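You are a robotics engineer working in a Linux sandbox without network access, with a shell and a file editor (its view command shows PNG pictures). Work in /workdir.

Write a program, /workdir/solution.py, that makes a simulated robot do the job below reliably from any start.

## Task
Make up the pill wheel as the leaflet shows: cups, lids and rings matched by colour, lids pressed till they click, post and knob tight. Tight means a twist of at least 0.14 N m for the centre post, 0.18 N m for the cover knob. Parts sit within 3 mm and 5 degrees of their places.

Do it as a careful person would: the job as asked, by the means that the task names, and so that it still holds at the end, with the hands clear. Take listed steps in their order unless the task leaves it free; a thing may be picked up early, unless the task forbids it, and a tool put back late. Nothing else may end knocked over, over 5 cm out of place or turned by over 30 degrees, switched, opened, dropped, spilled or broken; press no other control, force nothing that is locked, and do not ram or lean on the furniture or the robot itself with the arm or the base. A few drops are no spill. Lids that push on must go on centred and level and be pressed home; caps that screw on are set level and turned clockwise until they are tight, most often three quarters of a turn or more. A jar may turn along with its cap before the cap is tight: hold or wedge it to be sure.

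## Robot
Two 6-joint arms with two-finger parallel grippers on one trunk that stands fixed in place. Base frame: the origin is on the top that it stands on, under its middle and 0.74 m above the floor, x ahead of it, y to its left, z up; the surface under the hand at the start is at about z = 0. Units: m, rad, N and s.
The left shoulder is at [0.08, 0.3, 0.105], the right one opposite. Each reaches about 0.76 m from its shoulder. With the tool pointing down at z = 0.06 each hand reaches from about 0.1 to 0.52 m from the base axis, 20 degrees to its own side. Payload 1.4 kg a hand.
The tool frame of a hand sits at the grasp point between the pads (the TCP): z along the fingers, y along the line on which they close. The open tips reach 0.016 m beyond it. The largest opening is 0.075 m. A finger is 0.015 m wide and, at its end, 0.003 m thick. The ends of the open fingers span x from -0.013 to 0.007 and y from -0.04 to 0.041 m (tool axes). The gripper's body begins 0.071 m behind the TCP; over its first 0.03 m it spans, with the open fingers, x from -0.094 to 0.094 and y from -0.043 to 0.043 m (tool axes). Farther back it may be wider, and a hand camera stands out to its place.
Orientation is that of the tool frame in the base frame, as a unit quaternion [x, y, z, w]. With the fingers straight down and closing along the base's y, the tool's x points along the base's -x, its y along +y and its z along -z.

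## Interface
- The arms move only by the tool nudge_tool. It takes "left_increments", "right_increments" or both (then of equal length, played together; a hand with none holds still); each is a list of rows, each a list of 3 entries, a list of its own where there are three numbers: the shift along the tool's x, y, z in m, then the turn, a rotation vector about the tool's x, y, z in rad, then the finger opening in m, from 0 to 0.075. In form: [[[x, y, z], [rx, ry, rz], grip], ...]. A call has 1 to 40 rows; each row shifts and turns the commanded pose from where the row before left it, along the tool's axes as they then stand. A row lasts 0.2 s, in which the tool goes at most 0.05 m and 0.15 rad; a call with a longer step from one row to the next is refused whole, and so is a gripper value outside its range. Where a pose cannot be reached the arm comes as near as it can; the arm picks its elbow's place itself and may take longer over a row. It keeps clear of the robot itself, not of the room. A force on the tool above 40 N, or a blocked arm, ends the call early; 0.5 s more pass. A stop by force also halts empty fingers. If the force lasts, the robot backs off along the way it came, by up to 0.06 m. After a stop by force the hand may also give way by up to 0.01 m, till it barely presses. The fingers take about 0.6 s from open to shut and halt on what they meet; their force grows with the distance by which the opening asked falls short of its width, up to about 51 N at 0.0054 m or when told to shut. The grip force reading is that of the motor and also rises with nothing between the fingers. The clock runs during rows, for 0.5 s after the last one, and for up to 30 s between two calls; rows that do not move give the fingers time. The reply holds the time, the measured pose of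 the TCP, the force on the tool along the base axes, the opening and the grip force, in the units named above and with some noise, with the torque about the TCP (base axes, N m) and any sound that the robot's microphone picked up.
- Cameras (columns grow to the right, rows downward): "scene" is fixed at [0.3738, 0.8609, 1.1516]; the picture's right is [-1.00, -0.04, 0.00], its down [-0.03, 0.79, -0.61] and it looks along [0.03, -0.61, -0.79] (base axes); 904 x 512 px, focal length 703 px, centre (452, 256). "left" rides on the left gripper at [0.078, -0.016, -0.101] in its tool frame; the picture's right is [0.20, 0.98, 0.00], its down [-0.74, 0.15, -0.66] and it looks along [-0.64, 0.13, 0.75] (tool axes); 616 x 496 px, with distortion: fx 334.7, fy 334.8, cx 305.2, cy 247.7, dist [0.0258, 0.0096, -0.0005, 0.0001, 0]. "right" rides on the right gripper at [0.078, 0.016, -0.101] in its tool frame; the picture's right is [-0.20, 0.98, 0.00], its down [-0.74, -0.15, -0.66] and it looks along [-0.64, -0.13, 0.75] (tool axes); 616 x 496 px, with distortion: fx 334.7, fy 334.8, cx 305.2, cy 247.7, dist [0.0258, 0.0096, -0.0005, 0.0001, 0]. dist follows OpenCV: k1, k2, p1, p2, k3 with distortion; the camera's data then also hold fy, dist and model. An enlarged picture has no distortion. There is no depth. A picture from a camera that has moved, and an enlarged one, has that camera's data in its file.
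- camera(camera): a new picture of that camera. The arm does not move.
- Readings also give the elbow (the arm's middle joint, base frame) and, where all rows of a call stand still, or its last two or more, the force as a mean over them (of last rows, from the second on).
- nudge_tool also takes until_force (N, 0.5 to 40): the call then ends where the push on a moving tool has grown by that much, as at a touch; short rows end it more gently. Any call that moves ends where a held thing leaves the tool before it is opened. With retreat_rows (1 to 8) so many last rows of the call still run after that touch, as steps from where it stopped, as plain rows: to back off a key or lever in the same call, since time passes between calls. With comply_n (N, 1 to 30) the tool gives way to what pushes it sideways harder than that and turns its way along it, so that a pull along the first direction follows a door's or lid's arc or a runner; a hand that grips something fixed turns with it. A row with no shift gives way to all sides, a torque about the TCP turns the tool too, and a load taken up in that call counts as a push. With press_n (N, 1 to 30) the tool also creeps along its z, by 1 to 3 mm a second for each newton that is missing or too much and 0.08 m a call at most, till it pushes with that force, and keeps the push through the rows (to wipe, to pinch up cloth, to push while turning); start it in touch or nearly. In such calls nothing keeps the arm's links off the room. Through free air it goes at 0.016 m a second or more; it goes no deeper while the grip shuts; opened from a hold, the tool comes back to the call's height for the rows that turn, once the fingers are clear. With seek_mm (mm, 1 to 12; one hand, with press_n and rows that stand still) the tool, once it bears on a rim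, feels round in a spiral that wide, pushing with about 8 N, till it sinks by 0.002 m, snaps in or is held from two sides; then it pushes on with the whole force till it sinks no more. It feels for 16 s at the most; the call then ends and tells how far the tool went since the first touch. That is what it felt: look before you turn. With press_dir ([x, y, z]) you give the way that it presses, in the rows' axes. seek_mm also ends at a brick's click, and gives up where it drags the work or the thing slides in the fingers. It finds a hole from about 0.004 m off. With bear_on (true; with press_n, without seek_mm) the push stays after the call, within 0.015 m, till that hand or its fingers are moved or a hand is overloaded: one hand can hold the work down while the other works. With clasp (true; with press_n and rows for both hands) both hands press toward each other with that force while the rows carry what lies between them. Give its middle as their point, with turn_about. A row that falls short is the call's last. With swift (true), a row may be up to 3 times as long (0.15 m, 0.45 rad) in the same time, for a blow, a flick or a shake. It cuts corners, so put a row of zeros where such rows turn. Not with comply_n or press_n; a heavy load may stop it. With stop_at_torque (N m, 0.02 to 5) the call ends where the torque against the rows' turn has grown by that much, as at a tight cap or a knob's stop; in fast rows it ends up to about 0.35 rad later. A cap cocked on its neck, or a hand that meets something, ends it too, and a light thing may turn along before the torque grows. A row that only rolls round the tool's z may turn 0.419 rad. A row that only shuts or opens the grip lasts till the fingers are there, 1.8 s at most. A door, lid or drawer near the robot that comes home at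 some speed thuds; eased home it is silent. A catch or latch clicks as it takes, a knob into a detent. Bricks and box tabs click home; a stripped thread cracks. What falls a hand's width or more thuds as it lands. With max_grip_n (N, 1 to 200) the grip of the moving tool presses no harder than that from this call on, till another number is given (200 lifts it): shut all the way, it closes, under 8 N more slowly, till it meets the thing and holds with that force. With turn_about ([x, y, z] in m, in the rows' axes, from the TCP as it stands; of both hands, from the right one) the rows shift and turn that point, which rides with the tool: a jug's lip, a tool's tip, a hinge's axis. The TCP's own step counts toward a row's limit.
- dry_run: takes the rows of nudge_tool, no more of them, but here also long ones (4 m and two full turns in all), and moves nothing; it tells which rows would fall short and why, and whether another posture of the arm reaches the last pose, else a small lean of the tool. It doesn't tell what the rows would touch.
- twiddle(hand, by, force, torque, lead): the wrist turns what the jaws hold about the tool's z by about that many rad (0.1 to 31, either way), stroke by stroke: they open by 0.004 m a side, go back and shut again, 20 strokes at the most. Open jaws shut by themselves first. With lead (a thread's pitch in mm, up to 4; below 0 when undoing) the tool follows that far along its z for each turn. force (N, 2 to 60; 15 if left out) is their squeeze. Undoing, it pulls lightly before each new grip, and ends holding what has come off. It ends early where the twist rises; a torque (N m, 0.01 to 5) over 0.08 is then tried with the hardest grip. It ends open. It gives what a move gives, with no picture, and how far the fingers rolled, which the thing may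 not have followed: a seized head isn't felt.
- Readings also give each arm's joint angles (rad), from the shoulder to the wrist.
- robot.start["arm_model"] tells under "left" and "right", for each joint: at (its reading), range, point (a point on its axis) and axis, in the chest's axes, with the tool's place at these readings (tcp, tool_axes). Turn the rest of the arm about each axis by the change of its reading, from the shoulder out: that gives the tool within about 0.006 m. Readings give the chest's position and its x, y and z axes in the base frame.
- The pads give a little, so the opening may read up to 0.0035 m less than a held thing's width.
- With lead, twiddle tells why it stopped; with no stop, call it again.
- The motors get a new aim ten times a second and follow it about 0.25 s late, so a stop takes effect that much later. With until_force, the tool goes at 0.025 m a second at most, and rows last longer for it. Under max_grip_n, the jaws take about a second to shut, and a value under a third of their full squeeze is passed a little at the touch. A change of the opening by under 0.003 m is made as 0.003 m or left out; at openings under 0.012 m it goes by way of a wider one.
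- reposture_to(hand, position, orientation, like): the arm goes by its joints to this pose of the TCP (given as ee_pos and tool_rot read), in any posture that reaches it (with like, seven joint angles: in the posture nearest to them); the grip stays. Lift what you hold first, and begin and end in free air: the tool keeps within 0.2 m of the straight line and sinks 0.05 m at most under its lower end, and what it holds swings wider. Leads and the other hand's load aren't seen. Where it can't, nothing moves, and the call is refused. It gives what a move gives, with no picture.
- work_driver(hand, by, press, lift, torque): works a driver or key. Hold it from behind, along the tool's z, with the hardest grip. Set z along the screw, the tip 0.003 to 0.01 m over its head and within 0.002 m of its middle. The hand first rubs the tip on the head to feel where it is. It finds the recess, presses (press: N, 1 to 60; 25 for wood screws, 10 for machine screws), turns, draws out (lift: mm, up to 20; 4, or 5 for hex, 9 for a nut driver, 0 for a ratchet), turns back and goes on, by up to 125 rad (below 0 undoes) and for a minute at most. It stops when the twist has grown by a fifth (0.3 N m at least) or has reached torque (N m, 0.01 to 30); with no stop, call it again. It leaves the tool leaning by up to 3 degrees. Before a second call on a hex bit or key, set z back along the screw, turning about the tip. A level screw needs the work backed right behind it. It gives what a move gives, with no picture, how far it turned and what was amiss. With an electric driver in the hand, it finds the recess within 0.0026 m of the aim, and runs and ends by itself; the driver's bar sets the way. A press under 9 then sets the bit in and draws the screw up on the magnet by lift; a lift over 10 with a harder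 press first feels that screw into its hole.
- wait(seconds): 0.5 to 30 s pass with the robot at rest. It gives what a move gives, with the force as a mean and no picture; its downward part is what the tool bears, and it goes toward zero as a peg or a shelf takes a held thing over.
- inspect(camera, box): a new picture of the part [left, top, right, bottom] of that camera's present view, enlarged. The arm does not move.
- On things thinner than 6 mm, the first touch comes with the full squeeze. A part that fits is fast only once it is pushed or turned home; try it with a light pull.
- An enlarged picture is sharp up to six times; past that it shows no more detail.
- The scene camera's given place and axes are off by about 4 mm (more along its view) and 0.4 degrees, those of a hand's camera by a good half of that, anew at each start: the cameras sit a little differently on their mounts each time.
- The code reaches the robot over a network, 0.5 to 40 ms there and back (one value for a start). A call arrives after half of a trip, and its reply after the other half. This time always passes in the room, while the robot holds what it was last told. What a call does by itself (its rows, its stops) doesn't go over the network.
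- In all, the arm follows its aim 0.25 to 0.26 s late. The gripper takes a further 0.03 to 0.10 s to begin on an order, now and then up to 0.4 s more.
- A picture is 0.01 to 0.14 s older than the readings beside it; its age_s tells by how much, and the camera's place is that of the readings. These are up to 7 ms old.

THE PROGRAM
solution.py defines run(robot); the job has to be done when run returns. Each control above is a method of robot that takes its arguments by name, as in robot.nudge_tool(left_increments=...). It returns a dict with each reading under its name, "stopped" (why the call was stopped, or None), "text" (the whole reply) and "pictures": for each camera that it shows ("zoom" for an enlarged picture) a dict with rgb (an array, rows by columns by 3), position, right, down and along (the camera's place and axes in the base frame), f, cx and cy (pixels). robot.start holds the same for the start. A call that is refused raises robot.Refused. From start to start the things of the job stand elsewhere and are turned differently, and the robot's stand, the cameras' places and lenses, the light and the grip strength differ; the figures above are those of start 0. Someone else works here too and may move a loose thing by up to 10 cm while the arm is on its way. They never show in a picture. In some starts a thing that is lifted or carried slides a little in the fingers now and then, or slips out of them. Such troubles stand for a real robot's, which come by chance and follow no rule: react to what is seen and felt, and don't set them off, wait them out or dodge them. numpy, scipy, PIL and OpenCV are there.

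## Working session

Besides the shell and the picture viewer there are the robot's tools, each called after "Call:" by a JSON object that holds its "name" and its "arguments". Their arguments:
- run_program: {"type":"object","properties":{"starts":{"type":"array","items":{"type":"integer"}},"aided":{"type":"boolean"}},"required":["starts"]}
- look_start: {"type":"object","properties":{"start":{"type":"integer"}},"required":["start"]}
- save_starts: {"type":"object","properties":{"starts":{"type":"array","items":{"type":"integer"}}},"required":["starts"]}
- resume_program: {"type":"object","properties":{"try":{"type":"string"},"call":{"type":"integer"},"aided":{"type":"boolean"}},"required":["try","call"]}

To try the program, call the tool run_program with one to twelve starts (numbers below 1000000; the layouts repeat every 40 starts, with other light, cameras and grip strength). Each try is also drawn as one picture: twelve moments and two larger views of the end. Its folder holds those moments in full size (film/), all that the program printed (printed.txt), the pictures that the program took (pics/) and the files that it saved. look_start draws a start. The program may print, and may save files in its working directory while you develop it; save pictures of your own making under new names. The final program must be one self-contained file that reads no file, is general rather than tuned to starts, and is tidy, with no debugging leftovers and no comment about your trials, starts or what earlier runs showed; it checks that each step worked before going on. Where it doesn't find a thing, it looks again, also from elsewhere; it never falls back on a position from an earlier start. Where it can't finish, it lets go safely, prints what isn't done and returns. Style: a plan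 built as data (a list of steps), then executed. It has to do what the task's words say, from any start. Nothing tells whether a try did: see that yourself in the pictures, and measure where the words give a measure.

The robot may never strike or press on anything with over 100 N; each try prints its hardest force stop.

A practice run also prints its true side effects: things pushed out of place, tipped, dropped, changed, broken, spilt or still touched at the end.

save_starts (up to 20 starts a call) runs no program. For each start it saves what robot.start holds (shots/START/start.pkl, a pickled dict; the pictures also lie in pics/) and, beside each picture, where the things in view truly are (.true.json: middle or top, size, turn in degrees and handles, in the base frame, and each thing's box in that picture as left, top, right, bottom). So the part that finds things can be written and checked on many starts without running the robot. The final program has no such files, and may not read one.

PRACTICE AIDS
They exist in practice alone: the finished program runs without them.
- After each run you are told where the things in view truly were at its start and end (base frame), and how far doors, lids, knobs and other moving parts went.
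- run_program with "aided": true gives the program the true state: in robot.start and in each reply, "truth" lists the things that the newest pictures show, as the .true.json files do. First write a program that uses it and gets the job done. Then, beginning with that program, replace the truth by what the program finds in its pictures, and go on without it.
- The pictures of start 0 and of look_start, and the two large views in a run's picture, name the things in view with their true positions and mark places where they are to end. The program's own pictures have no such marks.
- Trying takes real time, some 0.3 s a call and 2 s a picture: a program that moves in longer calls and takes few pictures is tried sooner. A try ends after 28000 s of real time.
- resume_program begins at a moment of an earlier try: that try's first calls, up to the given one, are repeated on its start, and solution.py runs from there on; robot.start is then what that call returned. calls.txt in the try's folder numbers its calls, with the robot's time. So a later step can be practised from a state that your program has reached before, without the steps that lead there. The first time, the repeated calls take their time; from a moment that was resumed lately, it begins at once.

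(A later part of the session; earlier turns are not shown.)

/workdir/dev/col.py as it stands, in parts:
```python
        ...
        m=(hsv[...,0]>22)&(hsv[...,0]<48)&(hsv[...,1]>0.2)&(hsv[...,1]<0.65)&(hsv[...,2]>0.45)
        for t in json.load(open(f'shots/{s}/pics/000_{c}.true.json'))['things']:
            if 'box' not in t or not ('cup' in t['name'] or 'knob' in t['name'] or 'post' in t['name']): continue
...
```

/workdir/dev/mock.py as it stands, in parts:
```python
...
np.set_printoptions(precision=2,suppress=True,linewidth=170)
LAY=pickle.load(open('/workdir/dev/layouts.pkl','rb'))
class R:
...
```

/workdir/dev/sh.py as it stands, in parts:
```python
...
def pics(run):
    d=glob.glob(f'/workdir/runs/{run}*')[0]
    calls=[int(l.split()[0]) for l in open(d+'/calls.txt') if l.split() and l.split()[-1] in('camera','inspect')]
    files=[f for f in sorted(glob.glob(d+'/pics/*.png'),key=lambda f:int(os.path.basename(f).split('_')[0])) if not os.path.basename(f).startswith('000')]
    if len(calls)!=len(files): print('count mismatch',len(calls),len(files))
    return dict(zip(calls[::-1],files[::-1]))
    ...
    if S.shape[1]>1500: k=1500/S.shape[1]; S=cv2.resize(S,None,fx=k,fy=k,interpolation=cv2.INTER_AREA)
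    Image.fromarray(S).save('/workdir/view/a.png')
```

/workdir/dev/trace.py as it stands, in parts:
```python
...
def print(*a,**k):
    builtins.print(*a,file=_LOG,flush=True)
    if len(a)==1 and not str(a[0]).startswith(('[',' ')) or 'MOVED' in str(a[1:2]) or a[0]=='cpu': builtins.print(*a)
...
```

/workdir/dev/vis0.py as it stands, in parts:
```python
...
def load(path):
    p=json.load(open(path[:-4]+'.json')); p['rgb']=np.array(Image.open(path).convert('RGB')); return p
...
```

Call:
{"name": "run_program", "arguments": {"starts": [3,19,23,32,10,14,31,16], "aided": true}}

```text
start 3: the program ran to its end; ended at 1270 s after 1354 calls; force stops 0; side effects: none; picture: runs/029_start3/film.png
truly, at the start (base frame, m): pill wheel base middle [0.292, 0.056, 0.013], turned -139.0 degrees; red pill cup middle [0.436, 0.129, 0.014], turned -83.0 degrees; yellow pill cup middle [0.57, 0.329, 0.014], turned -124.0 degrees; green pill cup middle [0.408, 0.303, 0.014], turned 63.0 degrees; blue pill cup middle [0.367, 0.2, 0.014], turned -16.0 degrees; purple pill cup middle [0.491, 0.232, 0.014], turned -29.0 degrees; pink pill cup middle [0.499, 0.305, 0.014], turned 51.0 degrees; clear cover middle [0.64, 0.148, 0.029], turned -161.0 degrees; red cup lid middle [-0.042, -0.098, 0.006], turned 83.0 degrees; orange cup lid middle [0.192, -0.171, 0.006], turned -180.0 degrees; yellow cup lid middle [0.064, -0.086, 0.006], turned 157.0 degrees; green cup lid middle [0.0, -0.178, 0.006], turned -153.0 degrees; blue cup lid middle [-0.036, -0.266, 0.006], turned 112.0 degrees; purple cup lid middle [0.139, -0.202, 0.006], turned 136.0 degrees; pink cup lid middle [0.119, -0.034, 0.006], turned 143.0 degrees; centre post middle [0.248, -0.121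, 0.013], turned -48.0 degrees
truly, at the end (base frame, m): pill wheel base middle [0.286, 0.05, 0.013], turned -145.0 degrees; red pill cup middle [0.252, 0.097, 0.028], turned -123.0 degrees; orange pill cup middle [0.303, 0.106, 0.028], turned 34.0 degrees; yellow pill cup middle [0.339, 0.072, 0.028], turned 106.0 degrees; green pill cup middle [0.337, 0.022, 0.028], turned 23.0 degrees; blue pill cup middle [0.295, -0.007, 0.028], turned -46.0 degrees; purple pill cup middle [0.247, 0.006, 0.028], turned -67.0 degrees; pink pill cup middle [0.229, 0.053, 0.028], turned -20.0 degrees; clear cover middle [0.64, 0.148, 0.029], turned -161.0 degrees; red cup lid middle [-0.042, -0.098, 0.006], turned 83.0 degrees; orange cup lid middle [0.192, -0.171, 0.006], turned -180.0 degrees; yellow cup lid middle [0.064, -0.086, 0.006], turned 157.0 degrees; green cup lid middle [0.0, -0.178, 0.006], turned -153.0 degrees; blue cup lid middle [-0.036, -0.266, 0.006], turned 112.0 degrees; purple cup lid middle [0.139, -0.202, 0.006], turned 136.0 degrees; pink cup lid middle [0.119, -0.034, 0.006], turned 143.0 degrees
put the yellow cup in its ring: the yellow cup does not sit in its place
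put the yellow cup in its ring: the yellow cup is not where it was
put the yellow cup in its ring: not found: yellow cup
put the yellow cup in its ring: not found: yellow cup
put the yellow cup in its ring: not found: yellow cup
Not done: put the yellow cup in its ring, set the pink lid on, press the pink lid home, set the yellow lid on, press the yellow lid home, set the red lid on, press the red lid home, set the green lid on, press the green lid home, set the orange lid on, press the orange lid home, set the purple lid on, press the purple lid home, set the blue lid on, press the blue lid home, put the cover on, set the knob on, screw the knob tight
cpu 187 calls 1354 time 1269.7

start 19: the program ran to its end; ended at 1227 s after 992 calls; force stops 0; side effects: none; picture: runs/029_start19/film.png
truly, at the start (base frame, m): pill wheel base middle [0.303, 0.246, 0.013], turned -95.0 degrees; red pill cup middle [0.172, 0.398, 0.014], turned -35.0 degrees; orange pill cup middle [0.17, 0.525, 0.014], turned -44.0 degrees; yellow pill cup middle [0.309, 0.648, 0.014], turned -8.0 degrees; green pill cup middle [0.106, 0.525, 0.014], turned 161.0 degrees; blue pill cup middle [0.305, 0.403, 0.014], turned 9.0 degrees; purple pill cup middle [0.366, 0.443, 0.014], turned 30.0 degrees; pink pill cup middle [0.262, 0.485, 0.014], turned -33.0 degrees; clear cover middle [0.537, 0.501, 0.029], turned -40.0 degrees; red cup lid middle [0.091, -0.045, 0.006], turned -64.0 degrees; orange cup lid middle [0.207, -0.056, 0.006], turned -98.0 degrees; yellow cup lid middle [0.118, 0.224, 0.006], turned 49.0 degrees; green cup lid middle [0.308, -0.017, 0.006], turned -62.0 degrees; blue cup lid middle [0.074, -0.126, 0.006], turned 31.0 degrees; purple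 cup lid middle [0.1, 0.129, 0.006], turned -13.0 degrees; pink cup lid middle [0.216, 0.085, 0.006], turned -47.0 degrees
truly, at the end (base frame, m): pill wheel base middle [0.301, 0.243, 0.013], turned -99.0 degrees; red pill cup middle [0.244, 0.252, 0.028], turned -125.0 degrees; orange pill cup middle [0.272, 0.293, 0.028], turned -104.0 degrees; yellow pill cup middle [0.309, 0.648, 0.014], turned -8.0 degrees; green pill cup middle [0.356, 0.26, 0.028], turned 81.0 degrees; blue pill cup middle [0.349, 0.21, 0.028], turned -21.0 degrees; purple pill cup middle [0.366, 0.443, 0.014], turned 30.0 degrees; pink pill cup middle [0.262, 0.485, 0.014], turned -33.0 degrees; clear cover middle [0.537, 0.501, 0.029], turned -40.0 degrees; red cup lid middle [0.091, -0.045, 0.006], turned -64.0 degrees; orange cup lid middle [0.207, -0.056, 0.006], turned -98.0 degrees; yellow cup lid middle [0.118, 0.224, 0.006], turned 49.0 degrees; green cup lid middle [0.308, -0.017, 0.006], turned -62.0 degrees; blue cup lid middle [0.074, -0.126, 0.006], turned 31.0 degrees; purple cup lid middle [0.1, 0.129, 0.006], turned -13.0 degrees; pink cup lid middle [0.216, 0.085, 0.006], turned -47.0 degrees
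put the blue cup in its ring: the blue cup does not sit in its place
put the blue cup in its ring: the blue cup is not where it was
put the blue cup in its ring: not found: blue cup
put the blue cup in its ring: not found: blue cup
put the blue cup in its ring: not found: blue cup
Not done: put the blue cup in its ring, put the pink cup in its ring, put the purple cup in its ring, put the yellow cup in its ring, set the yellow lid on, press the yellow lid home, set the purple lid on, press the purple lid home, set the pink lid on, press the pink lid home, set the red lid on, press the red lid home, set the orange lid on, press the orange lid home, set the green lid on, press the green lid home, set the blue lid on, press the blue lid home, put the cover on, set the knob on, screw the knob tight
cpu 179 calls 992 time 1227.5

start 23: the program ran to its end; ended at 1365 s after 1113 calls; force stops 0; side effects: none; picture: runs/029_start23/film.png
truly, at the start (base frame, m): pill wheel base middle [0.344, 0.129, 0.013], turned -132.0 degrees; red pill cup middle [0.542, 0.122, 0.014], turned 61.0 degrees; orange pill cup middle [0.487, 0.218, 0.014], turned 89.0 degrees; yellow pill cup middle [0.668, 0.344, 0.014], turned -75.0 degrees; green pill cup middle [0.678, 0.444, 0.014], turned 34.0 degrees; blue pill cup middle [0.402, 0.343, 0.014], turned 58.0 degrees; purple pill cup middle [0.554, 0.312, 0.014], turned -69.0 degrees; pink pill cup middle [0.36, 0.399, 0.014], turned -11.0 degrees; clear cover middle [0.746, 0.156, 0.029], turned -94.0 degrees; red cup lid middle [0.144, -0.057, 0.006], turned 152.0 degrees; orange cup lid middle [0.214, -0.076, 0.006], turned -105.0 degrees; yellow cup lid middle [0.199, 0.007, 0.006], turned -137.0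 degrees; green cup lid middle [0.205, -0.213, 0.006], turned 91.0 degrees; blue cup lid middle [0.1, -0.172, 0.006], turned -14.0 degrees; purple cup lid middle [0.142, 0.072, 0.006], turned 167.0 degrees; pink cup lid middle [0.295, -0.042, 0.006], turned -40.0 degrees
truly, at the end (base frame, m): pill wheel base middle [0.341, 0.127, 0.013], turned -134.0 degrees; red pill cup middle [0.299, 0.167, 0.028], turned 84.0 degrees; orange pill cup middle [0.346, 0.184, 0.028], turned 83.0 degrees; yellow pill cup middle [0.389, 0.158, 0.028], turned -100.0 degrees; green pill cup middle [0.396, 0.109, 0.028], turned -13.0 degrees; blue pill cup middle [0.361, 0.072, 0.028], turned 12.0 degrees; purple pill cup middle [0.311, 0.077, 0.028], turned 3.0 degrees; pink pill cup middle [0.284, 0.119, 0.028], turned -77.0 degrees; clear cover middle [0.34, 0.127, 0.045], turned -70.0 degrees; red cup lid middle [0.299, 0.167, 0.042], turned -157.0 degrees; orange cup lid middle [0.346, 0.184, 0.042], turned -62.0 degrees; yellow cup lid middle [0.389, 0.158, 0.042], turned -154.0 degrees; green cup lid middle [0.396, 0.109, 0.042], turned 174.0 degrees; blue cup lid middle [0.361, 0.072, 0.042], turned -71.0 degrees; purple cup lid middle [0.311, 0.077, 0.042], turned -151.0 degrees; pink cup lid middle [0.284, 0.119, 0.042], turned -37.0 degrees
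look round: the right arm stopped in row 4 (right hand): the arm was blocked; the commanded pose is now the measured one
The pill wheel is made up.
cpu 78 calls 1113 time 1364.7

start 32: the program ran to its end; ended at 1336 s after 1212 calls; force stops 0; side effects: none; picture: runs/029_start32/film.png
truly, at the start (base frame, m): pill wheel base middle [0.26, 0.35, 0.013], turned -90.0 degrees; red pill cup middle [0.246, 0.5, 0.014], turned 39.0 degrees; orange pill cup middle [0.319, 0.514, 0.014], turned 59.0 degrees; yellow pill cup middle [0.222, 0.675, 0.014], turned -28.0 degrees; green pill cup middle [0.061, 0.639, 0.014], turned -118.0 degrees; blue pill cup middle [0.105, 0.433, 0.014], turned 131.0 degrees; purple pill cup middle [0.338, 0.621, 0.014], turned -25.0 degrees; pink pill cup middle [0.246, 0.577, 0.014], turned -84.0 degrees; clear cover middle [0.506, 0.646, 0.029], turned -61.0 degrees; orange cup lid middle [0.301, 0.088, 0.006], turned 154.0 degrees; yellow cup lid middle [0.236, 0.199, 0.006], turned 141.0 degrees; green cup lid middle [0.35, -0.116, 0.006], turned -24.0 degrees; blue cup lid middle [0.263, -0.012, 0.006], turned 97.0 degrees; purple cup lid middle [0.12, 0.195, 0.006], turned -57.0 degrees; pink cup lid middle [0.219, 0.127, 0.006], turned -86.0 degrees; centre post middle [0.403, 0.292, 0.034], turned -2.0 degrees
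truly, at the end (base frame, m): pill wheel base middle [0.259, 0.347, 0.013], turned -85.0 degrees; red pill cup middle [0.202, 0.342, 0.028], turned 55.0 degrees; orange pill cup middle [0.219, 0.389, 0.028], turned 65.0 degrees; yellow pill cup middle [0.267, 0.404, 0.028], turned -66.0 degrees; green pill cup middle [0.309, 0.377, 0.028], turned 176.0 degrees; blue pill cup middle [0.314, 0.326, 0.028], turned -25.0 degrees; pink pill cup middle [0.228, 0.299, 0.028], turned -98.0 degrees; clear cover middle [0.259, 0.347, 0.045], turned -107.0 degrees; red cup lid middle [0.202, 0.342, 0.042], turned -175.0 degrees; orange cup lid middle [0.219, 0.389, 0.042], turned -123.0 degrees; yellow cup lid middle [0.267, 0.404, 0.042], turned -156.0 degrees; green cup lid middle [0.309, 0.377, 0.042], turned 161.0 degrees; blue cup lid middle [0.314, 0.326, 0.042], turned 165.0 degrees; purple cup lid middle [0.277, 0.292, 0.042], turned -32.0 degrees; pink cup lid middle [0.228, 0.299, 0.042], turned -1.0 degrees; centre post middle [0.259, 0.347, 0.048], turned 24.0 degrees
put the blue cup in its ring: the blue cup does not sit in its place
put the blue cup in its ring: the blue cup does not sit in its place
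The pill wheel is made up.
cpu 100 calls 1212 time 1336.0

start 10: the program ran to its end; ended at 170 s after 198 calls; force stops 0; side effects: none; picture: runs/029_start10/film.png
truly, at the start (base frame, m): pill wheel base middle [0.263, 0.285, 0.013], turned 85.0 degrees; red pill cup middle [0.387, 0.478, 0.014], turned 25.0 degrees; orange pill cup middle [0.109, 0.423, 0.014], turned -39.0 degrees; yellow pill cup middle [0.306, 0.591, 0.014], turned -106.0 degrees; green pill cup middle [0.351, 0.69, 0.014], turned 120.0 degrees; blue pill cup middle [0.208, 0.467, 0.014], turned 24.0 degrees; pink pill cup middle [0.191, 0.571, 0.014], turned -71.0 degrees; clear cover middle [0.565, 0.52, 0.029], turned 16.0 degrees; red cup lid middle [0.22, 0.012, 0.006], turned -89.0 degrees; orange cup lid middle [0.329, 0.049, 0.006], turned -43.0 degrees; yellow cup lid middle [0.289, 0.133, 0.006], turned -97.0 degrees; green cup lid middle [0.32, -0.045, 0.006], turned -142.0 degrees; blue cup lid middle [0.148, -0.017, 0.006], turned 179.0 degrees; purple cup lid middle [0.222, 0.103, 0.006], turned -101.0 degrees; pink cup lid middle [0.353, 0.114, 0.006], turned -110.0 degrees; centre post middle [0.443, 0.248, 0.013], turned -41.0 degrees
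truly, at the end (base frame, m): pill wheel base middle [0.263, 0.285, 0.013], turned 85.0 degrees; red pill cup middle [0.387, 0.478, 0.014], turned 25.0 degrees; orange pill cup middle [0.109, 0.423, 0.014], turned -39.0 degrees; yellow pill cup middle [0.306, 0.591, 0.014], turned -106.0 degrees; green pill cup middle [0.351, 0.69, 0.014], turned 120.0 degrees; blue pill cup middle [0.208, 0.467, 0.014], turned 24.0 degrees; purple pill cup middle [0.368, 0.546, 0.014], turned -98.0 degrees; pink pill cup middle [0.191, 0.571, 0.014], turned -71.0 degrees; clear cover middle [0.565, 0.52, 0.029], turned 16.0 degrees; red cup lid middle [0.22, 0.012, 0.006], turned -89.0 degrees; orange cup lid middle [0.329, 0.049, 0.006], turned -43.0 degrees; yellow cup lid middle [0.289, 0.133, 0.006], turned -97.0 degrees; green cup lid middle [0.32, -0.045, 0.006], turned -142.0 degrees; blue cup lid middle [0.148, -0.017, 0.006], turned 179.0 degrees; purple cup lid middle [0.222, 0.103, 0.006], turned -101.0 degrees; pink cup lid middle [0.353, 0.114, 0.006], turned -110.0 degrees
set the post on: the post is not where it was
set the post on: the post is not where it was
set the post on: the post is not where it was
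set the post on: the post is not where it was
set the post on: the post is not where it was
Not done: set the post on, screw the post tight, put the orange cup in its ring, put the blue cup in its ring, put the pink cup in its ring, put the red cup in its ring, put the yellow cup in its ring, put the purple cup in its ring, put the green cup in its ring, set the purple lid on, press the purple lid home, set the yellow lid on, press the yellow lid home, set the blue lid on, press the blue lid home, set the red lid on, press the red lid home, set the pink lid on, press the pink lid home, set the orange lid on, press the orange lid home, set the green lid on, press the green lid home, put the cover on, set the knob on, screw the knob tight
cpu 43 calls 198 time 170.1

start 14: the program ran to its end; ended at 908 s after 837 calls; force stops 0; side effects: none; picture: runs/029_start14/film.png
truly, at the start (base frame, m): pill wheel base middle [0.414, 0.09, 0.013], turned -50.0 degrees; red pill cup middle [0.526, 0.224, 0.014], turned 179.0 degrees; orange pill cup middle [0.368, 0.362, 0.014], turned 5.0 degrees; yellow pill cup middle [0.511, 0.334, 0.014], turned -29.0 degrees; green pill cup middle [0.61, 0.371, 0.014], turned 59.0 degrees; blue pill cup middle [0.231, 0.307, 0.014], turned 60.0 degrees; purple pill cup middle [0.444, 0.308, 0.014], turned -49.0 degrees; pink pill cup middle [0.43, 0.463, 0.014], turned 30.0 degrees; clear cover middle [0.694, 0.158, 0.029], turned 152.0 degrees; red cup lid middle [0.048, 0.103, 0.006], turned 18.0 degrees; orange cup lid middle [0.218, -0.097, 0.006], turned 38.0 degrees; yellow cup lid middle [0.226, 0.059, 0.006], turned -121.0 degrees; green cup lid middle [0.126, -0.039, 0.006], turned -35.0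 degrees; blue cup lid middle [0.025, -0.164, 0.006], turned 80.0 degrees; purple cup lid middle [0.149, 0.156, 0.006], turned -167.0 degrees; pink cup lid middle [0.315, -0.04, 0.006], turned -130.0 degrees
truly, at the end (base frame, m): pill wheel base middle [0.398, 0.074, 0.013], turned -64.0 degrees; red pill cup middle [0.346, 0.048, 0.028], turned -161.0 degrees; orange pill cup middle [0.346, 0.099, 0.028], turned -45.0 degrees; yellow pill cup middle [0.384, 0.13, 0.028], turned -40.0 degrees; green pill cup middle [0.433, 0.119, 0.028], turned 19.0 degrees; blue pill cup middle [0.456, 0.075, 0.028], turned 61.0 degrees; purple pill cup middle [0.434, 0.029, 0.033], turned 22.0 degrees; pink pill cup middle [0.386, 0.017, 0.028], turned -52.0 degrees; clear cover middle [0.694, 0.158, 0.029], turned 152.0 degrees; red cup lid middle [0.346, 0.048, 0.042], turned -22.0 degrees; orange cup lid middle [0.218, -0.097, 0.006], turned 38.0 degrees; yellow cup lid middle [0.384, 0.13, 0.042], turned -132.0 degrees; green cup lid middle [0.164, -0.034, 0.006], turned -36.0 degrees; blue cup lid middle [0.025, -0.164, 0.006], turned 80.0 degrees; purple cup lid middle [0.433, 0.025, 0.046], turned 157.0 degrees; pink cup lid middle [0.315, -0.04, 0.006], turned -130.0 degrees
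set the green lid on: the wheel is not where it was
set the green lid on: the wheel is not where it was
set the green lid on: the wheel is not where it was
set the green lid on: the wheel is not where it was
set the green lid on: the wheel is not where it was
Not done: set the green lid on, press the green lid home, set the pink lid on, press the pink lid home, set the orange lid on, press the orange lid home, set the blue lid on, press the blue lid home, put the cover on, set the knob on, screw the knob tight
cpu 60 calls 837 time 907.9

start 31: the program ran to its end; ended at 1318 s after 1384 calls; force stops 0; side effects: none; picture: runs/029_start31/film.png
truly, at the start (base frame, m): pill wheel base middle [0.43, 0.146, 0.013], turned -141.0 degrees; red pill cup middle [0.603, 0.189, 0.014], turned 111.0 degrees; orange pill cup middle [0.354, 0.306, 0.014], turned 128.0 degrees; yellow pill cup middle [0.674, 0.366, 0.014], turned -71.0 degrees; green pill cup middle [0.488, 0.464, 0.014], turned 114.0 degrees; blue pill cup middle [0.474, 0.324, 0.014], turned -142.0 degrees; purple pill cup middle [0.573, 0.247, 0.014], turned 29.0 degrees; pink pill cup middle [0.564, 0.347, 0.014], turned 90.0 degrees; clear cover middle [0.786, 0.137, 0.029], turned -47.0 degrees; red cup lid middle [0.098, 0.05, 0.006], turned 128.0 degrees; orange cup lid middle [0.274, -0.099, 0.006], turned 54.0 degrees; yellow cup lid middle [0.258, 0.193, 0.006], turned 148.0 degrees; green cup lid middle [0.218, -0.171, 0.006], turned -156.0 degrees; blue cup lid middle [0.157, -0.2, 0.006], turned 79.0 degrees; purple cup lid middle [0.214, 0.078, 0.006], turned -78.0 degrees; pink cup lid middle [0.371, -0.121, 0.006], turned 153.0 degrees
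truly, at the end (base frame, m): pill wheel base middle [0.428, 0.139, 0.013], turned -141.0 degrees; red pill cup middle [0.393, 0.184, 0.028], turned 142.0 degrees; orange pill cup middle [0.442, 0.195, 0.028], turned 108.0 degrees; yellow pill cup middle [0.48, 0.164, 0.028], turned -59.0 degrees; green pill cup middle [0.48, 0.113, 0.028], turned 91.0 degrees; blue pill cup middle [0.441, 0.082, 0.028], turned -142.0 degrees; purple pill cup middle [0.393, 0.094, 0.028], turned -2.0 degrees; pink pill cup middle [0.371, 0.139, 0.028], turned -40.0 degrees; clear cover middle [0.786, 0.137, 0.029], turned -47.0 degrees; red cup lid middle [0.098, 0.05, 0.006], turned 128.0 degrees; orange cup lid middle [0.274, -0.099, 0.006], turned 54.0 degrees; yellow cup lid middle [0.258, 0.193, 0.006], turned 148.0 degrees; green cup lid middle [0.218, -0.171, 0.006], turned -156.0 degrees; blue cup lid middle [0.157, -0.2, 0.006], turned 79.0 degrees; purple cup lid middle [0.214, 0.078, 0.006], turned -78.0 degrees; pink cup lid middle [0.371, -0.121, 0.006], turned 153.0 degrees
put the yellow cup in its ring: the yellow cup does not sit in its place
put the yellow cup in its ring: the yellow cup is not where it was
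put the yellow cup in its ring: not found: yellow cup
put the yellow cup in its ring: not found: yellow cup
put the yellow cup in its ring: not found: yellow cup
Not done: put the yellow cup in its ring, set the yellow lid on, press the yellow lid home, set the red lid on, press the red lid home, set the purple lid on, press the purple lid home, set the orange lid on, press the orange lid home, set the green lid on, press the green lid home, set the blue lid on, press the blue lid home, set the pink lid on, press the pink lid home, put the cover on, set the knob on, screw the knob tight
cpu 181 calls 1384 time 1317.8

start 16: the program ran to its end; ended at 1377 s after 1232 calls; force stops 0; side effects: none; picture: runs/029_start16/film.png
truly, at the start (base frame, m): pill wheel base middle [0.302, 0.26, 0.013], turned -89.0 degrees; red pill cup middle [0.223, 0.398, 0.014], turned -94.0 degrees; orange pill cup middle [0.163, 0.493, 0.014], turned -148.0 degrees; yellow pill cup middle [0.377, 0.57, 0.014], turned 132.0 degrees; green pill cup middle [0.208, 0.666, 0.014], turned -156.0 degrees; blue pill cup middle [0.366, 0.42, 0.014], turned 4.0 degrees; purple pill cup middle [0.307, 0.416, 0.014], turned 26.0 degrees; pink pill cup middle [0.309, 0.481, 0.014], turned -123.0 degrees; clear cover middle [0.542, 0.507, 0.029], turned -173.0 degrees; red cup lid middle [0.199, 0.07, 0.006], turned 100.0 degrees; orange cup lid middle [0.472, -0.048, 0.006], turned -32.0 degrees; yellow cup lid middle [0.254, 0.115, 0.006], turned 1.0 degrees; green cup lid middle [0.386, -0.007, 0.006], turned 14.0 degrees; blue cup lid middle [0.302, -0.188, 0.006], turned 177.0 degrees; purple cup lid middle [0.266, 0.005, 0.006], turned 113.0 degrees; pink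 cup lid middle [0.391, 0.08, 0.006], turned 53.0 degrees
truly, at the end (base frame, m): pill wheel base middle [0.302, 0.26, 0.013], turned -89.0 degrees; red pill cup middle [0.223, 0.398, 0.014], turned -94.0 degrees; orange pill cup middle [0.163, 0.493, 0.014], turned -148.0 degrees; yellow pill cup middle [0.377, 0.57, 0.014], turned 132.0 degrees; green pill cup middle [0.208, 0.666, 0.014], turned -156.0 degrees; blue pill cup middle [0.366, 0.42, 0.014], turned 4.0 degrees; purple pill cup middle [0.307, 0.416, 0.014], turned 26.0 degrees; pink pill cup middle [0.309, 0.481, 0.014], turned -123.0 degrees; clear cover middle [0.542, 0.507, 0.029], turned -173.0 degrees; red cup lid middle [0.199, 0.07, 0.006], turned 100.0 degrees; orange cup lid middle [0.472, -0.048, 0.006], turned -32.0 degrees; yellow cup lid middle [0.254, 0.115, 0.006], turned 1.0 degrees; green cup lid middle [0.386, -0.007, 0.006], turned 14.0 degrees; blue cup lid middle [0.302, -0.188, 0.006], turned 177.0 degrees; purple cup lid middle [0.266, 0.005, 0.006], turned 113.0 degrees; pink cup lid middle [0.391, 0.08, 0.006], turned 53.0 degrees
find the parts: not found: yellow lid
find the parts: not found: yellow lid
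find the parts: not found: yellow lid
find the parts: not found: yellow lid
find the parts: not found: yellow lid
Not done: find the parts
cpu 317 calls 1232 time 1376.8
```

```bash
cd /workdir; for s in 3 19 31 32; do echo "== $s"; grep -B9 -A6 -m1 "does not sit" runs/029_start$s/trace.txt | cut -c1-170; done; echo; for r in runs/029_*; do echo $r $(grep -E "^\[.{12,14}\] +(place |-> height)" $r/trace.txt | sed -E 's/^\[[^]]*\] *//' | awk '/^place/{n=substr($2,1,3) substr($3,1,1)} /-> height/{printf " %s:%s",n,$3}'); done
```

```text
== 3
[ 465  573.9s]    -> height 0.9 truth [[0.014, 0.042], 0]
[ 465  573.9s] place yellow cup
[ 467  573.9s]  take left yellow cup (1.9825 0.0000 0.0000)
[ 470  581.4s]     -> pin yellow cup shift [8.24 1.51 0.94] share 0.95 hollow 0.41
[ 476  587.3s]     -> lower gap 10 res 0.09 [[1,1,1],[1,-1,-3],[-1,0,4],[0,-1,-1],[0,0,-5],[1,0,-2]]
[ 479  591.1s]    -> yellow cup: off [ -2.27   4.78 -14.41] tilt 0/1 open 0.0342 seen [ 0.6  -0.09 -1.08]
[ 479  591.1s]  set_on yellow cup
[ 492  603.7s]     -> touch yellow cup [0.6 0. ] at [-0.32 -0.52 -0.93]
[ 504  611.6s]    -> height None truth [[0.014, 0.042], 0]
put the yellow cup in its ring: the yellow cup does not sit in its place
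[ 504  611.6s] recover
[ 506  614.6s] place yellow cup
[ 508  614.6s]  take left yellow cup (5.0742 0.0000 0.0000)
[ 511  623.0s]     -> pin yellow cup shift [-0.3   1.48  0.57] share 0.31 hollow 0.35
put the yellow cup in its ring: the yellow cup is not where it was
[ 511  623.0s] recover
== 19
[ 340  446.2s]    -> height -0.2 truth [[0.014, 0.042], 0]
[ 340  446.2s] place blue cup
[ 342  446.2s]  take left blue cup (0.4254 0.0000 0.0000)
[ 345  449.7s]     -> pin blue cup shift [ 0.21  3.17 -0.34] share 0.95 hollow 0.51
[ 350  454.6s]     -> lower gap 10 res 0.56 [[0,-1,1],[0,-1,-1],[0,-1,-1],[0,0,0],[0,0,0]]
[ 353  458.4s]    -> blue cup: off [-15.99   3.38 -16.34] tilt 0/0 open 0.0336 seen [-0.21  0.22  0.01]
[ 353  458.4s]  set_on blue cup
[ 364  467.4s]     -> touch blue cup [0.6 0. ] at [ 0.89 -0.39  0.63]
[ 376  475.6s]    -> height None truth [[0.014, 0.042], 0]
put the blue cup in its ring: the blue cup does not sit in its place
[ 376  475.6s] recover
[ 378  478.5s] place blue cup
[ 382  489.1s]  take right blue cup (7.1867 0.8000 0.0090)
[ 386  500.5s]     -> pin blue cup shift [-7.19 -1.56  1.  ] share 0.42 hollow 0.55
put the blue cup in its ring: the blue cup is not where it was
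[ 386  500.5s] recover
== 31
[ 538  628.8s]    -> yellow cup: off [13.69  6.78 -4.84] tilt 0/1 open 0.0336 seen [ 0.27  0.16 -0.65]
[ 538  628.8s]  set_down left P[0. 0. 0.]t0
[ 547  638.1s]  take left yellow cup (0.0945 0.0000 0.0000)
[ 550  640.8s]     -> pin yellow cup shift [-0.84  1.38  1.06] share 0.98 hollow 0.51
[ 558  648.5s]     -> lower gap 10 res 0.28 [[-3,0,-2],[2,0,2],[0,0,-2],[0,0,-1],[0,0,-1],[-1,-1,1],[1,1,0],[0,1,1]]
[ 561  652.5s]    -> yellow cup: off [  4.95   8.57 -15.94] tilt 0/0 open 0.0333 seen [ 0.32  0.19 -0.55]
[ 561  652.5s]  set_on yellow cup
[ 576  664.8s]     -> touch yellow cup [0.6 0. ] at [ 0.77  0.35 -0.07]
[ 588  673.1s]    -> height None truth [[0.014, 0.042], 0]
put the yellow cup in its ring: the yellow cup does not sit in its place
[ 588  673.1s] recover
[ 590  676.0s] place yellow cup
[ 592  676.0s]  take left yellow cup (5.1127 0.0000 0.0000)
[ 595  682.2s]     -> pin yellow cup shift [0.05 1.1  0.09] share 0.42 hollow 0.55
put the yellow cup in its ring: the yellow cup is not where it was
[ 595  682.2s] recover
== 32
[ 345  371.3s]    -> height -0.2 truth [[0.014, 0.082], 0]
[ 345  371.3s] place blue cup
[ 347  371.3s]  take left blue cup (1.8894 0.0000 0.0000)
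[ 350  376.4s]     -> pin blue cup shift [-1.06  2.44  0.44] share 0.72 hollow 0.35
[ 356  382.3s]     -> lower gap 10 res 0.54 [[1,0,1],[0,0,0],[0,0,0],[-1,0,0],[2,0,0],[0,0,-1]]
[ 359  386.0s]    -> blue cup: off [  3.93  -8.74 -17.94] tilt 0/0 open 0.034 seen [ 0.15 -0.21 -0.24]
[ 359  386.0s]  set_on blue cup
[ 369  395.8s]     -> touch blue cup [0.6 0. ] at [ 0.04 -0.04  0.17]
[ 381  403.1s]    -> height None truth [[0.014, 0.042], 0]
put the blue cup in its ring: the blue cup does not sit in its place
[ 381  403.1s] recover
[ 382  404.6s] place blue cup
[ 384  404.6s]  take left blue cup (0.5721 0.0000 0.0000)
[ 387  415.2s]     -> pin blue cup shift [-0.82 -0.12  0.68] share 0.48 hollow 0.39
[ 392  420.0s]     -> lower gap 10 res 0.53 [[0,0,2],[0,0,-1],[1,1,1],[0,0,0],[0,0,-1]]
[ 395  423.9s]    -> blue cup: off [  2.78 -10.71 -15.5 ] tilt 0/0 open 0.0343 seen False

runs/029_start10
runs/029_start14 pos:4.3 pos:-1.0 bluc:-0.3 orac:0.1 purc:-0.7 pinc:-0.5 yelc:0.3 redc:0.4 grec:-0.1 purl:2.0 purl:1.5 redl:3.3 redl:1.5 yell:2.5 yell:1.0
runs/029_start16
runs/029_start19 pos:6.0 pos:-0.7 redc:0.2 grec:-1.2 orac:-0.2 bluc:None
runs/029_start23 pos:4.5 pos:-0.7 pinc:-0.5 bluc:-0.3 orac:-0.9 purc:-0.4 redc:0.6 yelc:0.2 grec:0.2 purl:2.4 purl:1.5 yell:2.3 yell:1.7 redl:1.3 redl:0.8 oral:0.5 oral:0.5 pinl:0.9 pinl:0.6 blul:1.3 blul:0.7 grel:0.9 grel:0.3 cov:-0.6 kno:5.9 kno:-0.5
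runs/029_start3 pos:3.9 pos:-0.7 orac:-0.4 bluc:-0.7 grec:0.2 redc:-0.2 purc:0.1 pinc:0.9 yelc:None
runs/029_start31 pos:4.3 pos:-0.8 orac:-0.1 bluc:-0.6 grec:-0.8 pinc:-0.4 purc:0.6 redc:0.2 yelc:None
runs/029_start32 pos:4.6 pos:-0.2 bluc:None bluc:None bluc:-0.1 redc:-0.2 pinc:-0.6 grec:-0.0 orac:0.4 yelc:-0.2 purc:0.2 purl:3.5 purl:1.5 yell:2.6 yell:1.4 redl:2.4 redl:1.0 pinl:1.1 pinl:0.5 oral:1.1 oral:0.3 blul:0.5 blul:0.7 grel:1.7 grel:0.4 cov:-0.1 kno:4.7 kno:-0.2
```

```bash
cd /workdir; cat > /tmp/m.py <<'EOF'
import sys; sys.path.insert(0,'/workdir/dev')
from sh import *
ims=[]
for a in sys.argv[2:]:
    run,_,cs=a.partition(':'); P=pics(run+'/' if False else run)
    for c in cs.split(','):
        lo,_,hi=c.partition('-')
        for n in sorted(P):
            if int(lo.rstrip('z'))<=n<=int((hi or lo).rstrip('z')) and (not c.endswith('z') or 'zoom' in P[n]):
                im=np.array(Image.open(P[n]).convert('RGB')); k=616/im.shape[1]; im=cv2.resize(im,None,fx=k,fy=k,interpolation=cv2.INTER_AREA)[:496]
                im=np.vstack([im,np.zeros((496-len(im),616,3),np.uint8)]); cv2.putText(im,f"{run[9:]}:{n}",(8,28),0,0.9,(255,0,0),2); ims.append(im)
cols=int(sys.argv[1]); ims+=[ims[0]*0]*(-len(ims)%cols)
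S=np.vstack([np.hstack(ims[i:i+cols]) for i in range(0,len(ims),cols)])
if S.shape[1]>1400: k=1400/S.shape[1]; S=cv2.resize(S,None,fx=k,fy=k,interpolation=cv2.INTER_AREA)
Image.fromarray(S).save('/workdir/view/a.png')
EOF
cp /tmp/m.py dev/ms.py; sed -i "s#glob.glob(f'/workdir/runs/{run}\*')\[0\]#f'/workdir/runs/{run}'#" dev/sh.py; python dev/ms.py 3 029_start3:493-504z 029_start19:365-376z 029_start32:370-381z
```

```text
(no output)
```

View /workdir/view/a.png

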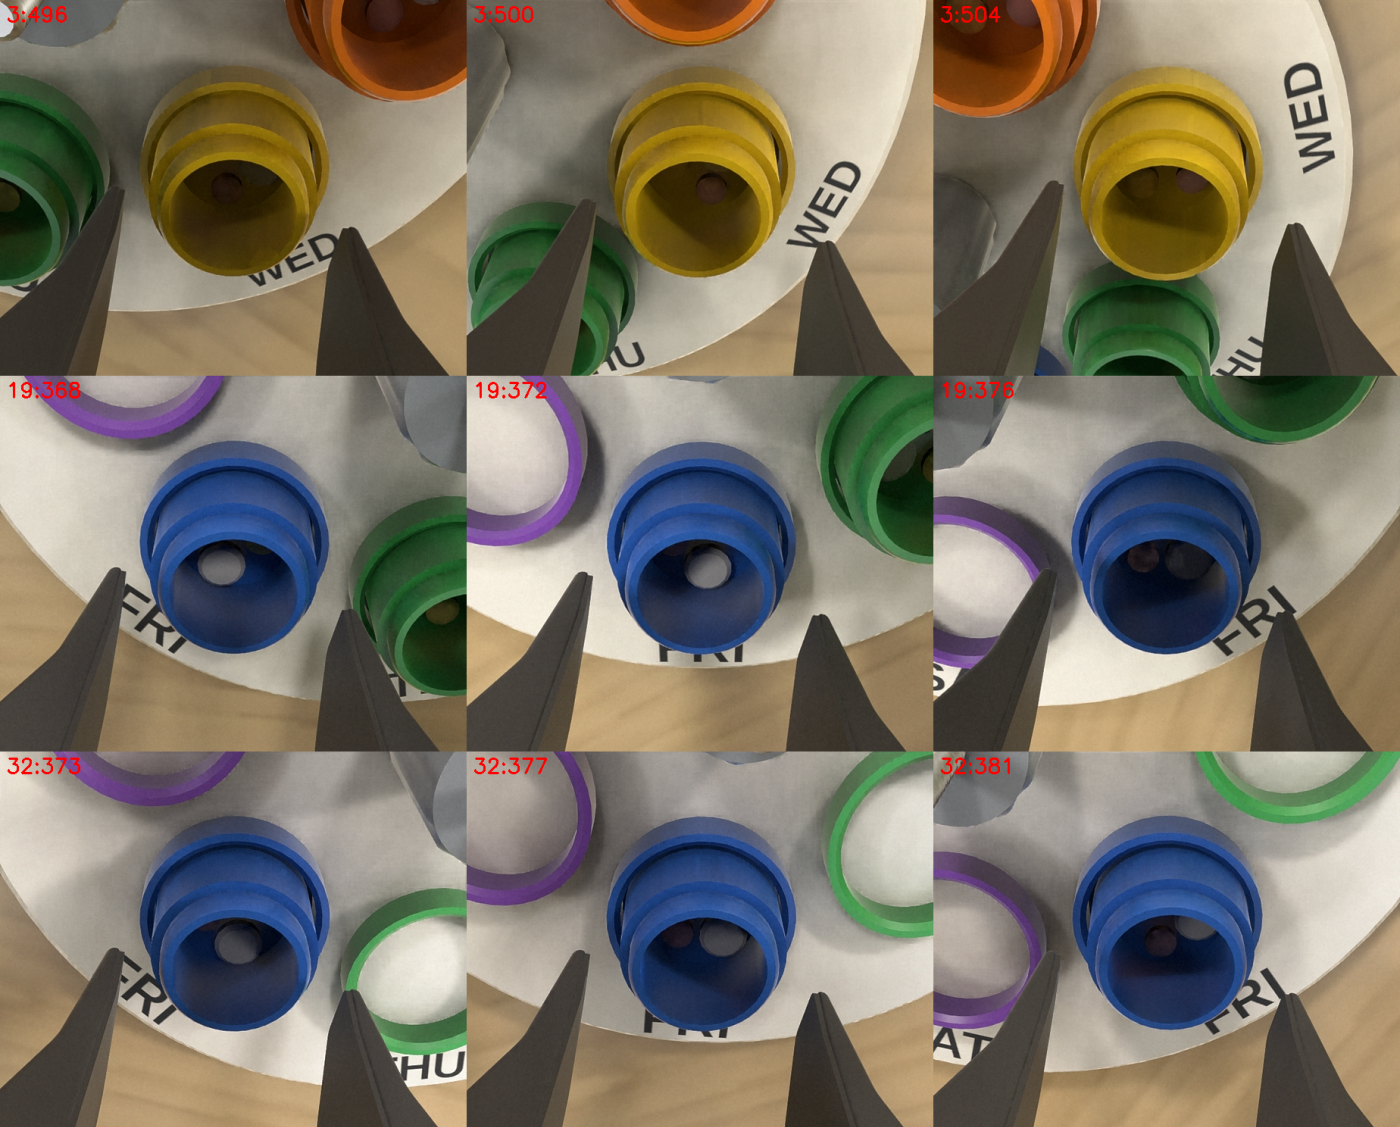

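```bash
cd /workdir; echo == 10; grep -A14 -m1 "place post" runs/029_start10/trace.txt | cut -c1-170; grep "post:" runs/029_start10/trace.txt | head -2;  echo == 16; grep -m3 "yellow" runs/029_start16/trace.txt; grep MOVED runs/029_start16/trace.txt; echo == 23; head -8 runs/029_start23/trace.txt | cut -c1-220; echo == 14; grep -A52 -m1 "place purple lid" runs/029_start14/trace.txt | cut -c1-170 | grep -v "lower gap\|set_on\|pin "; grep -m8 "track failed" runs/029_start14/trace.txt
```

```text
== 10
[ 163  143.5s] place post
[ 164  143.5s]  examine_post
set the post on: the post is not where it was
[ 168  148.7s] recover
[ 168  148.7s]  find_all None
[ 168  148.7s]   search [0.42 0.28 0.01]
[ 170  148.7s]    -> missing []
[ 170  148.7s] place post
[ 171  148.7s]  examine_post
set the post on: the post is not where it was
[ 175  152.5s] recover
[ 175  152.5s]  find_all None
[ 175  152.5s]   search [0.42 0.28 0.01]
[ 177  152.5s]    -> missing []
[ 177  152.5s] place post
       post: off [-0.3   5.42 -0.4 ] tilt 90/90
== 16
       yellow cup: off [-3.79 -0.02 -1.03] tilt 0/0
       yellow lid: None truth [0.254, 0.115, 0.006]
find the parts: not found: yellow lid
== 23
[   0    0.0s] look_round None
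[   3    1.7s]    stopped: stopped in row 4 (right hand): the arm was blocked; the commanded pose is now the measured one
[   3    1.7s]     the right forearm leant on something, up to 24 N
[   3    1.7s]     stops so far: 1
look round: the right arm stopped in row 4 (right hand): the arm was blocked; the commanded pose is now the measured one
[   3    1.7s] recover
[   3    1.7s] look_round None
[   6    7.6s]     the right forearm leant on something, up to 5 N
== 14
[ 539  599.8s] place purple lid
[ 541  599.8s]  take left purple lid (-0.6958 0.0000 0.0000)
[ 551  613.3s]    -> purple lid: off [ -4.26  -5.26 -13.87] tilt 0/0 open 0.0351 seen [ 0.22 -0.   -0.29]
[ 568  629.5s]     -> touch purple lid [0.6 0. ] at [0.66 0.11 2.34]
[ 572  632.1s]    -> height 2.0 truth [[0.037, 0.048], 0]
[ 572  632.1s] press_home purple lid
[ 572  632.1s]  place purple lid
[ 581  645.6s]    -> press 16 moved [-0.1  -0.07  7.97] F [3.0, -1.8, 11.0] yaw -40
[ 582  647.7s]     heard: snap
[ 582  647.7s]    -> press 23 moved [1.6  0.27 2.7 ] F [-2.0, 1.4, 18.9] yaw -40
[ 586  651.6s]    -> height 1.5 truth [[0.036, 0.047], 0]
[ 586  651.6s] place red lid
[ 588  651.6s]  take left red lid (-0.0695 0.0000 0.0000)
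[ 598  664.8s]    -> red lid: off [ -3.49  -8.26 -14.92] tilt 0/0 open 0.0352 seen [ 0.33  0.03 -0.46]
[ 614  679.2s]     -> touch red lid [0.6 0. ] at [-0.15 -0.18  3.4 ]
[ 618  681.7s]    -> height 3.3 truth [[0.037, 0.048], 0]
[ 618  681.7s] press_home red lid
[ 618  681.7s]  place red lid
[ 625  690.0s]    -> press 16 moved [ 0.32 -0.06  9.49] F [-0.6, 0.1, 12.1] yaw -40
[ 626  692.1s]     heard: snap
[ 626  692.1s]    -> press 23 moved [ 1.11 -0.02  2.03] F [-2.9, 1.8, 20.3] yaw -40
[ 630  694.5s]    -> height 1.5 truth [[0.036, 0.047], 0]
[ 630  694.5s] place yellow lid
[ 633  694.5s]  take left yellow lid (-0.9862 0.0000 0.0000)
[ 644  706.4s]    -> yellow lid: off [ -2.86  -7.65 -13.73] tilt 0/0 open 0.0353 seen [-0.07  0.04 -0.01]
[ 655  714.5s]     -> touch yellow lid [0.6 0. ] at [0.76 0.55 3.1 ]
[ 659  717.0s]    -> height 2.5 truth [[0.037, 0.048], 0]
[ 659  717.0s] press_home yellow lid
[ 659  717.0s]  place yellow lid
[ 667  726.7s]    -> press 16 moved [0.44 0.14 7.73] F [0.3, -0.9, 13.7] yaw -30
[ 668  728.8s]     heard: snap
[ 668  728.8s]    -> press 23 moved [ 0.39 -0.06  2.43] F [-2.3, -0.2, 21.6] yaw -30
[ 672  731.5s]    -> height 1.0 truth [[0.036, 0.047], 0]
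[ 672  731.5s] place green lid
[ 674  731.5s]  take left green lid (-1.3900 0.0000 0.0000)
[ 687  746.9s]    -> green lid: off [ -2.48  -3.7  -15.12] tilt 0/0 open 0.035 seen [ 0.07 -0.04 -0.48]
[ 696  755.5s]      -> track failed
set the green lid on: the wheel is not where it was
[ 696  755.5s] recover
[ 698  758.1s]  set_down left P[0. 0. 0.]t0
[ 707  770.1s] place green lid
[ 696  755.5s]      -> track failed
[ 726  786.3s]      -> track failed
[ 760  820.3s]      -> track failed
[ 791  851.5s]      -> track failed
[ 824  884.7s]      -> track failed
```

```bash
cd /workdir; ls runs/029_start14/pics | head -8; python - <<'EOF'
import sys,json; sys.path.insert(0,'/workdir/dev')
from sh import *
P=pics('029_start14'); last=None
for n in sorted(P):
    f=P[n].replace('.png','.true.json')
    if n>570 and os.path.exists(f):
        T=json.load(open(f)); T=T if isinstance(T,list) else T.get('things',T)
        for t in T:
            if t['name']=='purple pill cup' and (t['tilt'],t['centre'])!=last: last=(t['tilt'],t['centre']); print(n,last)
EOF
python dev/ms.py 3 029_start14:585,671,694,696,708,726
```

```text
000_left.json
000_left.png
000_right.json
000_right.png
000_scene.json
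000_scene.png
001_scene.json
001_scene.png
```

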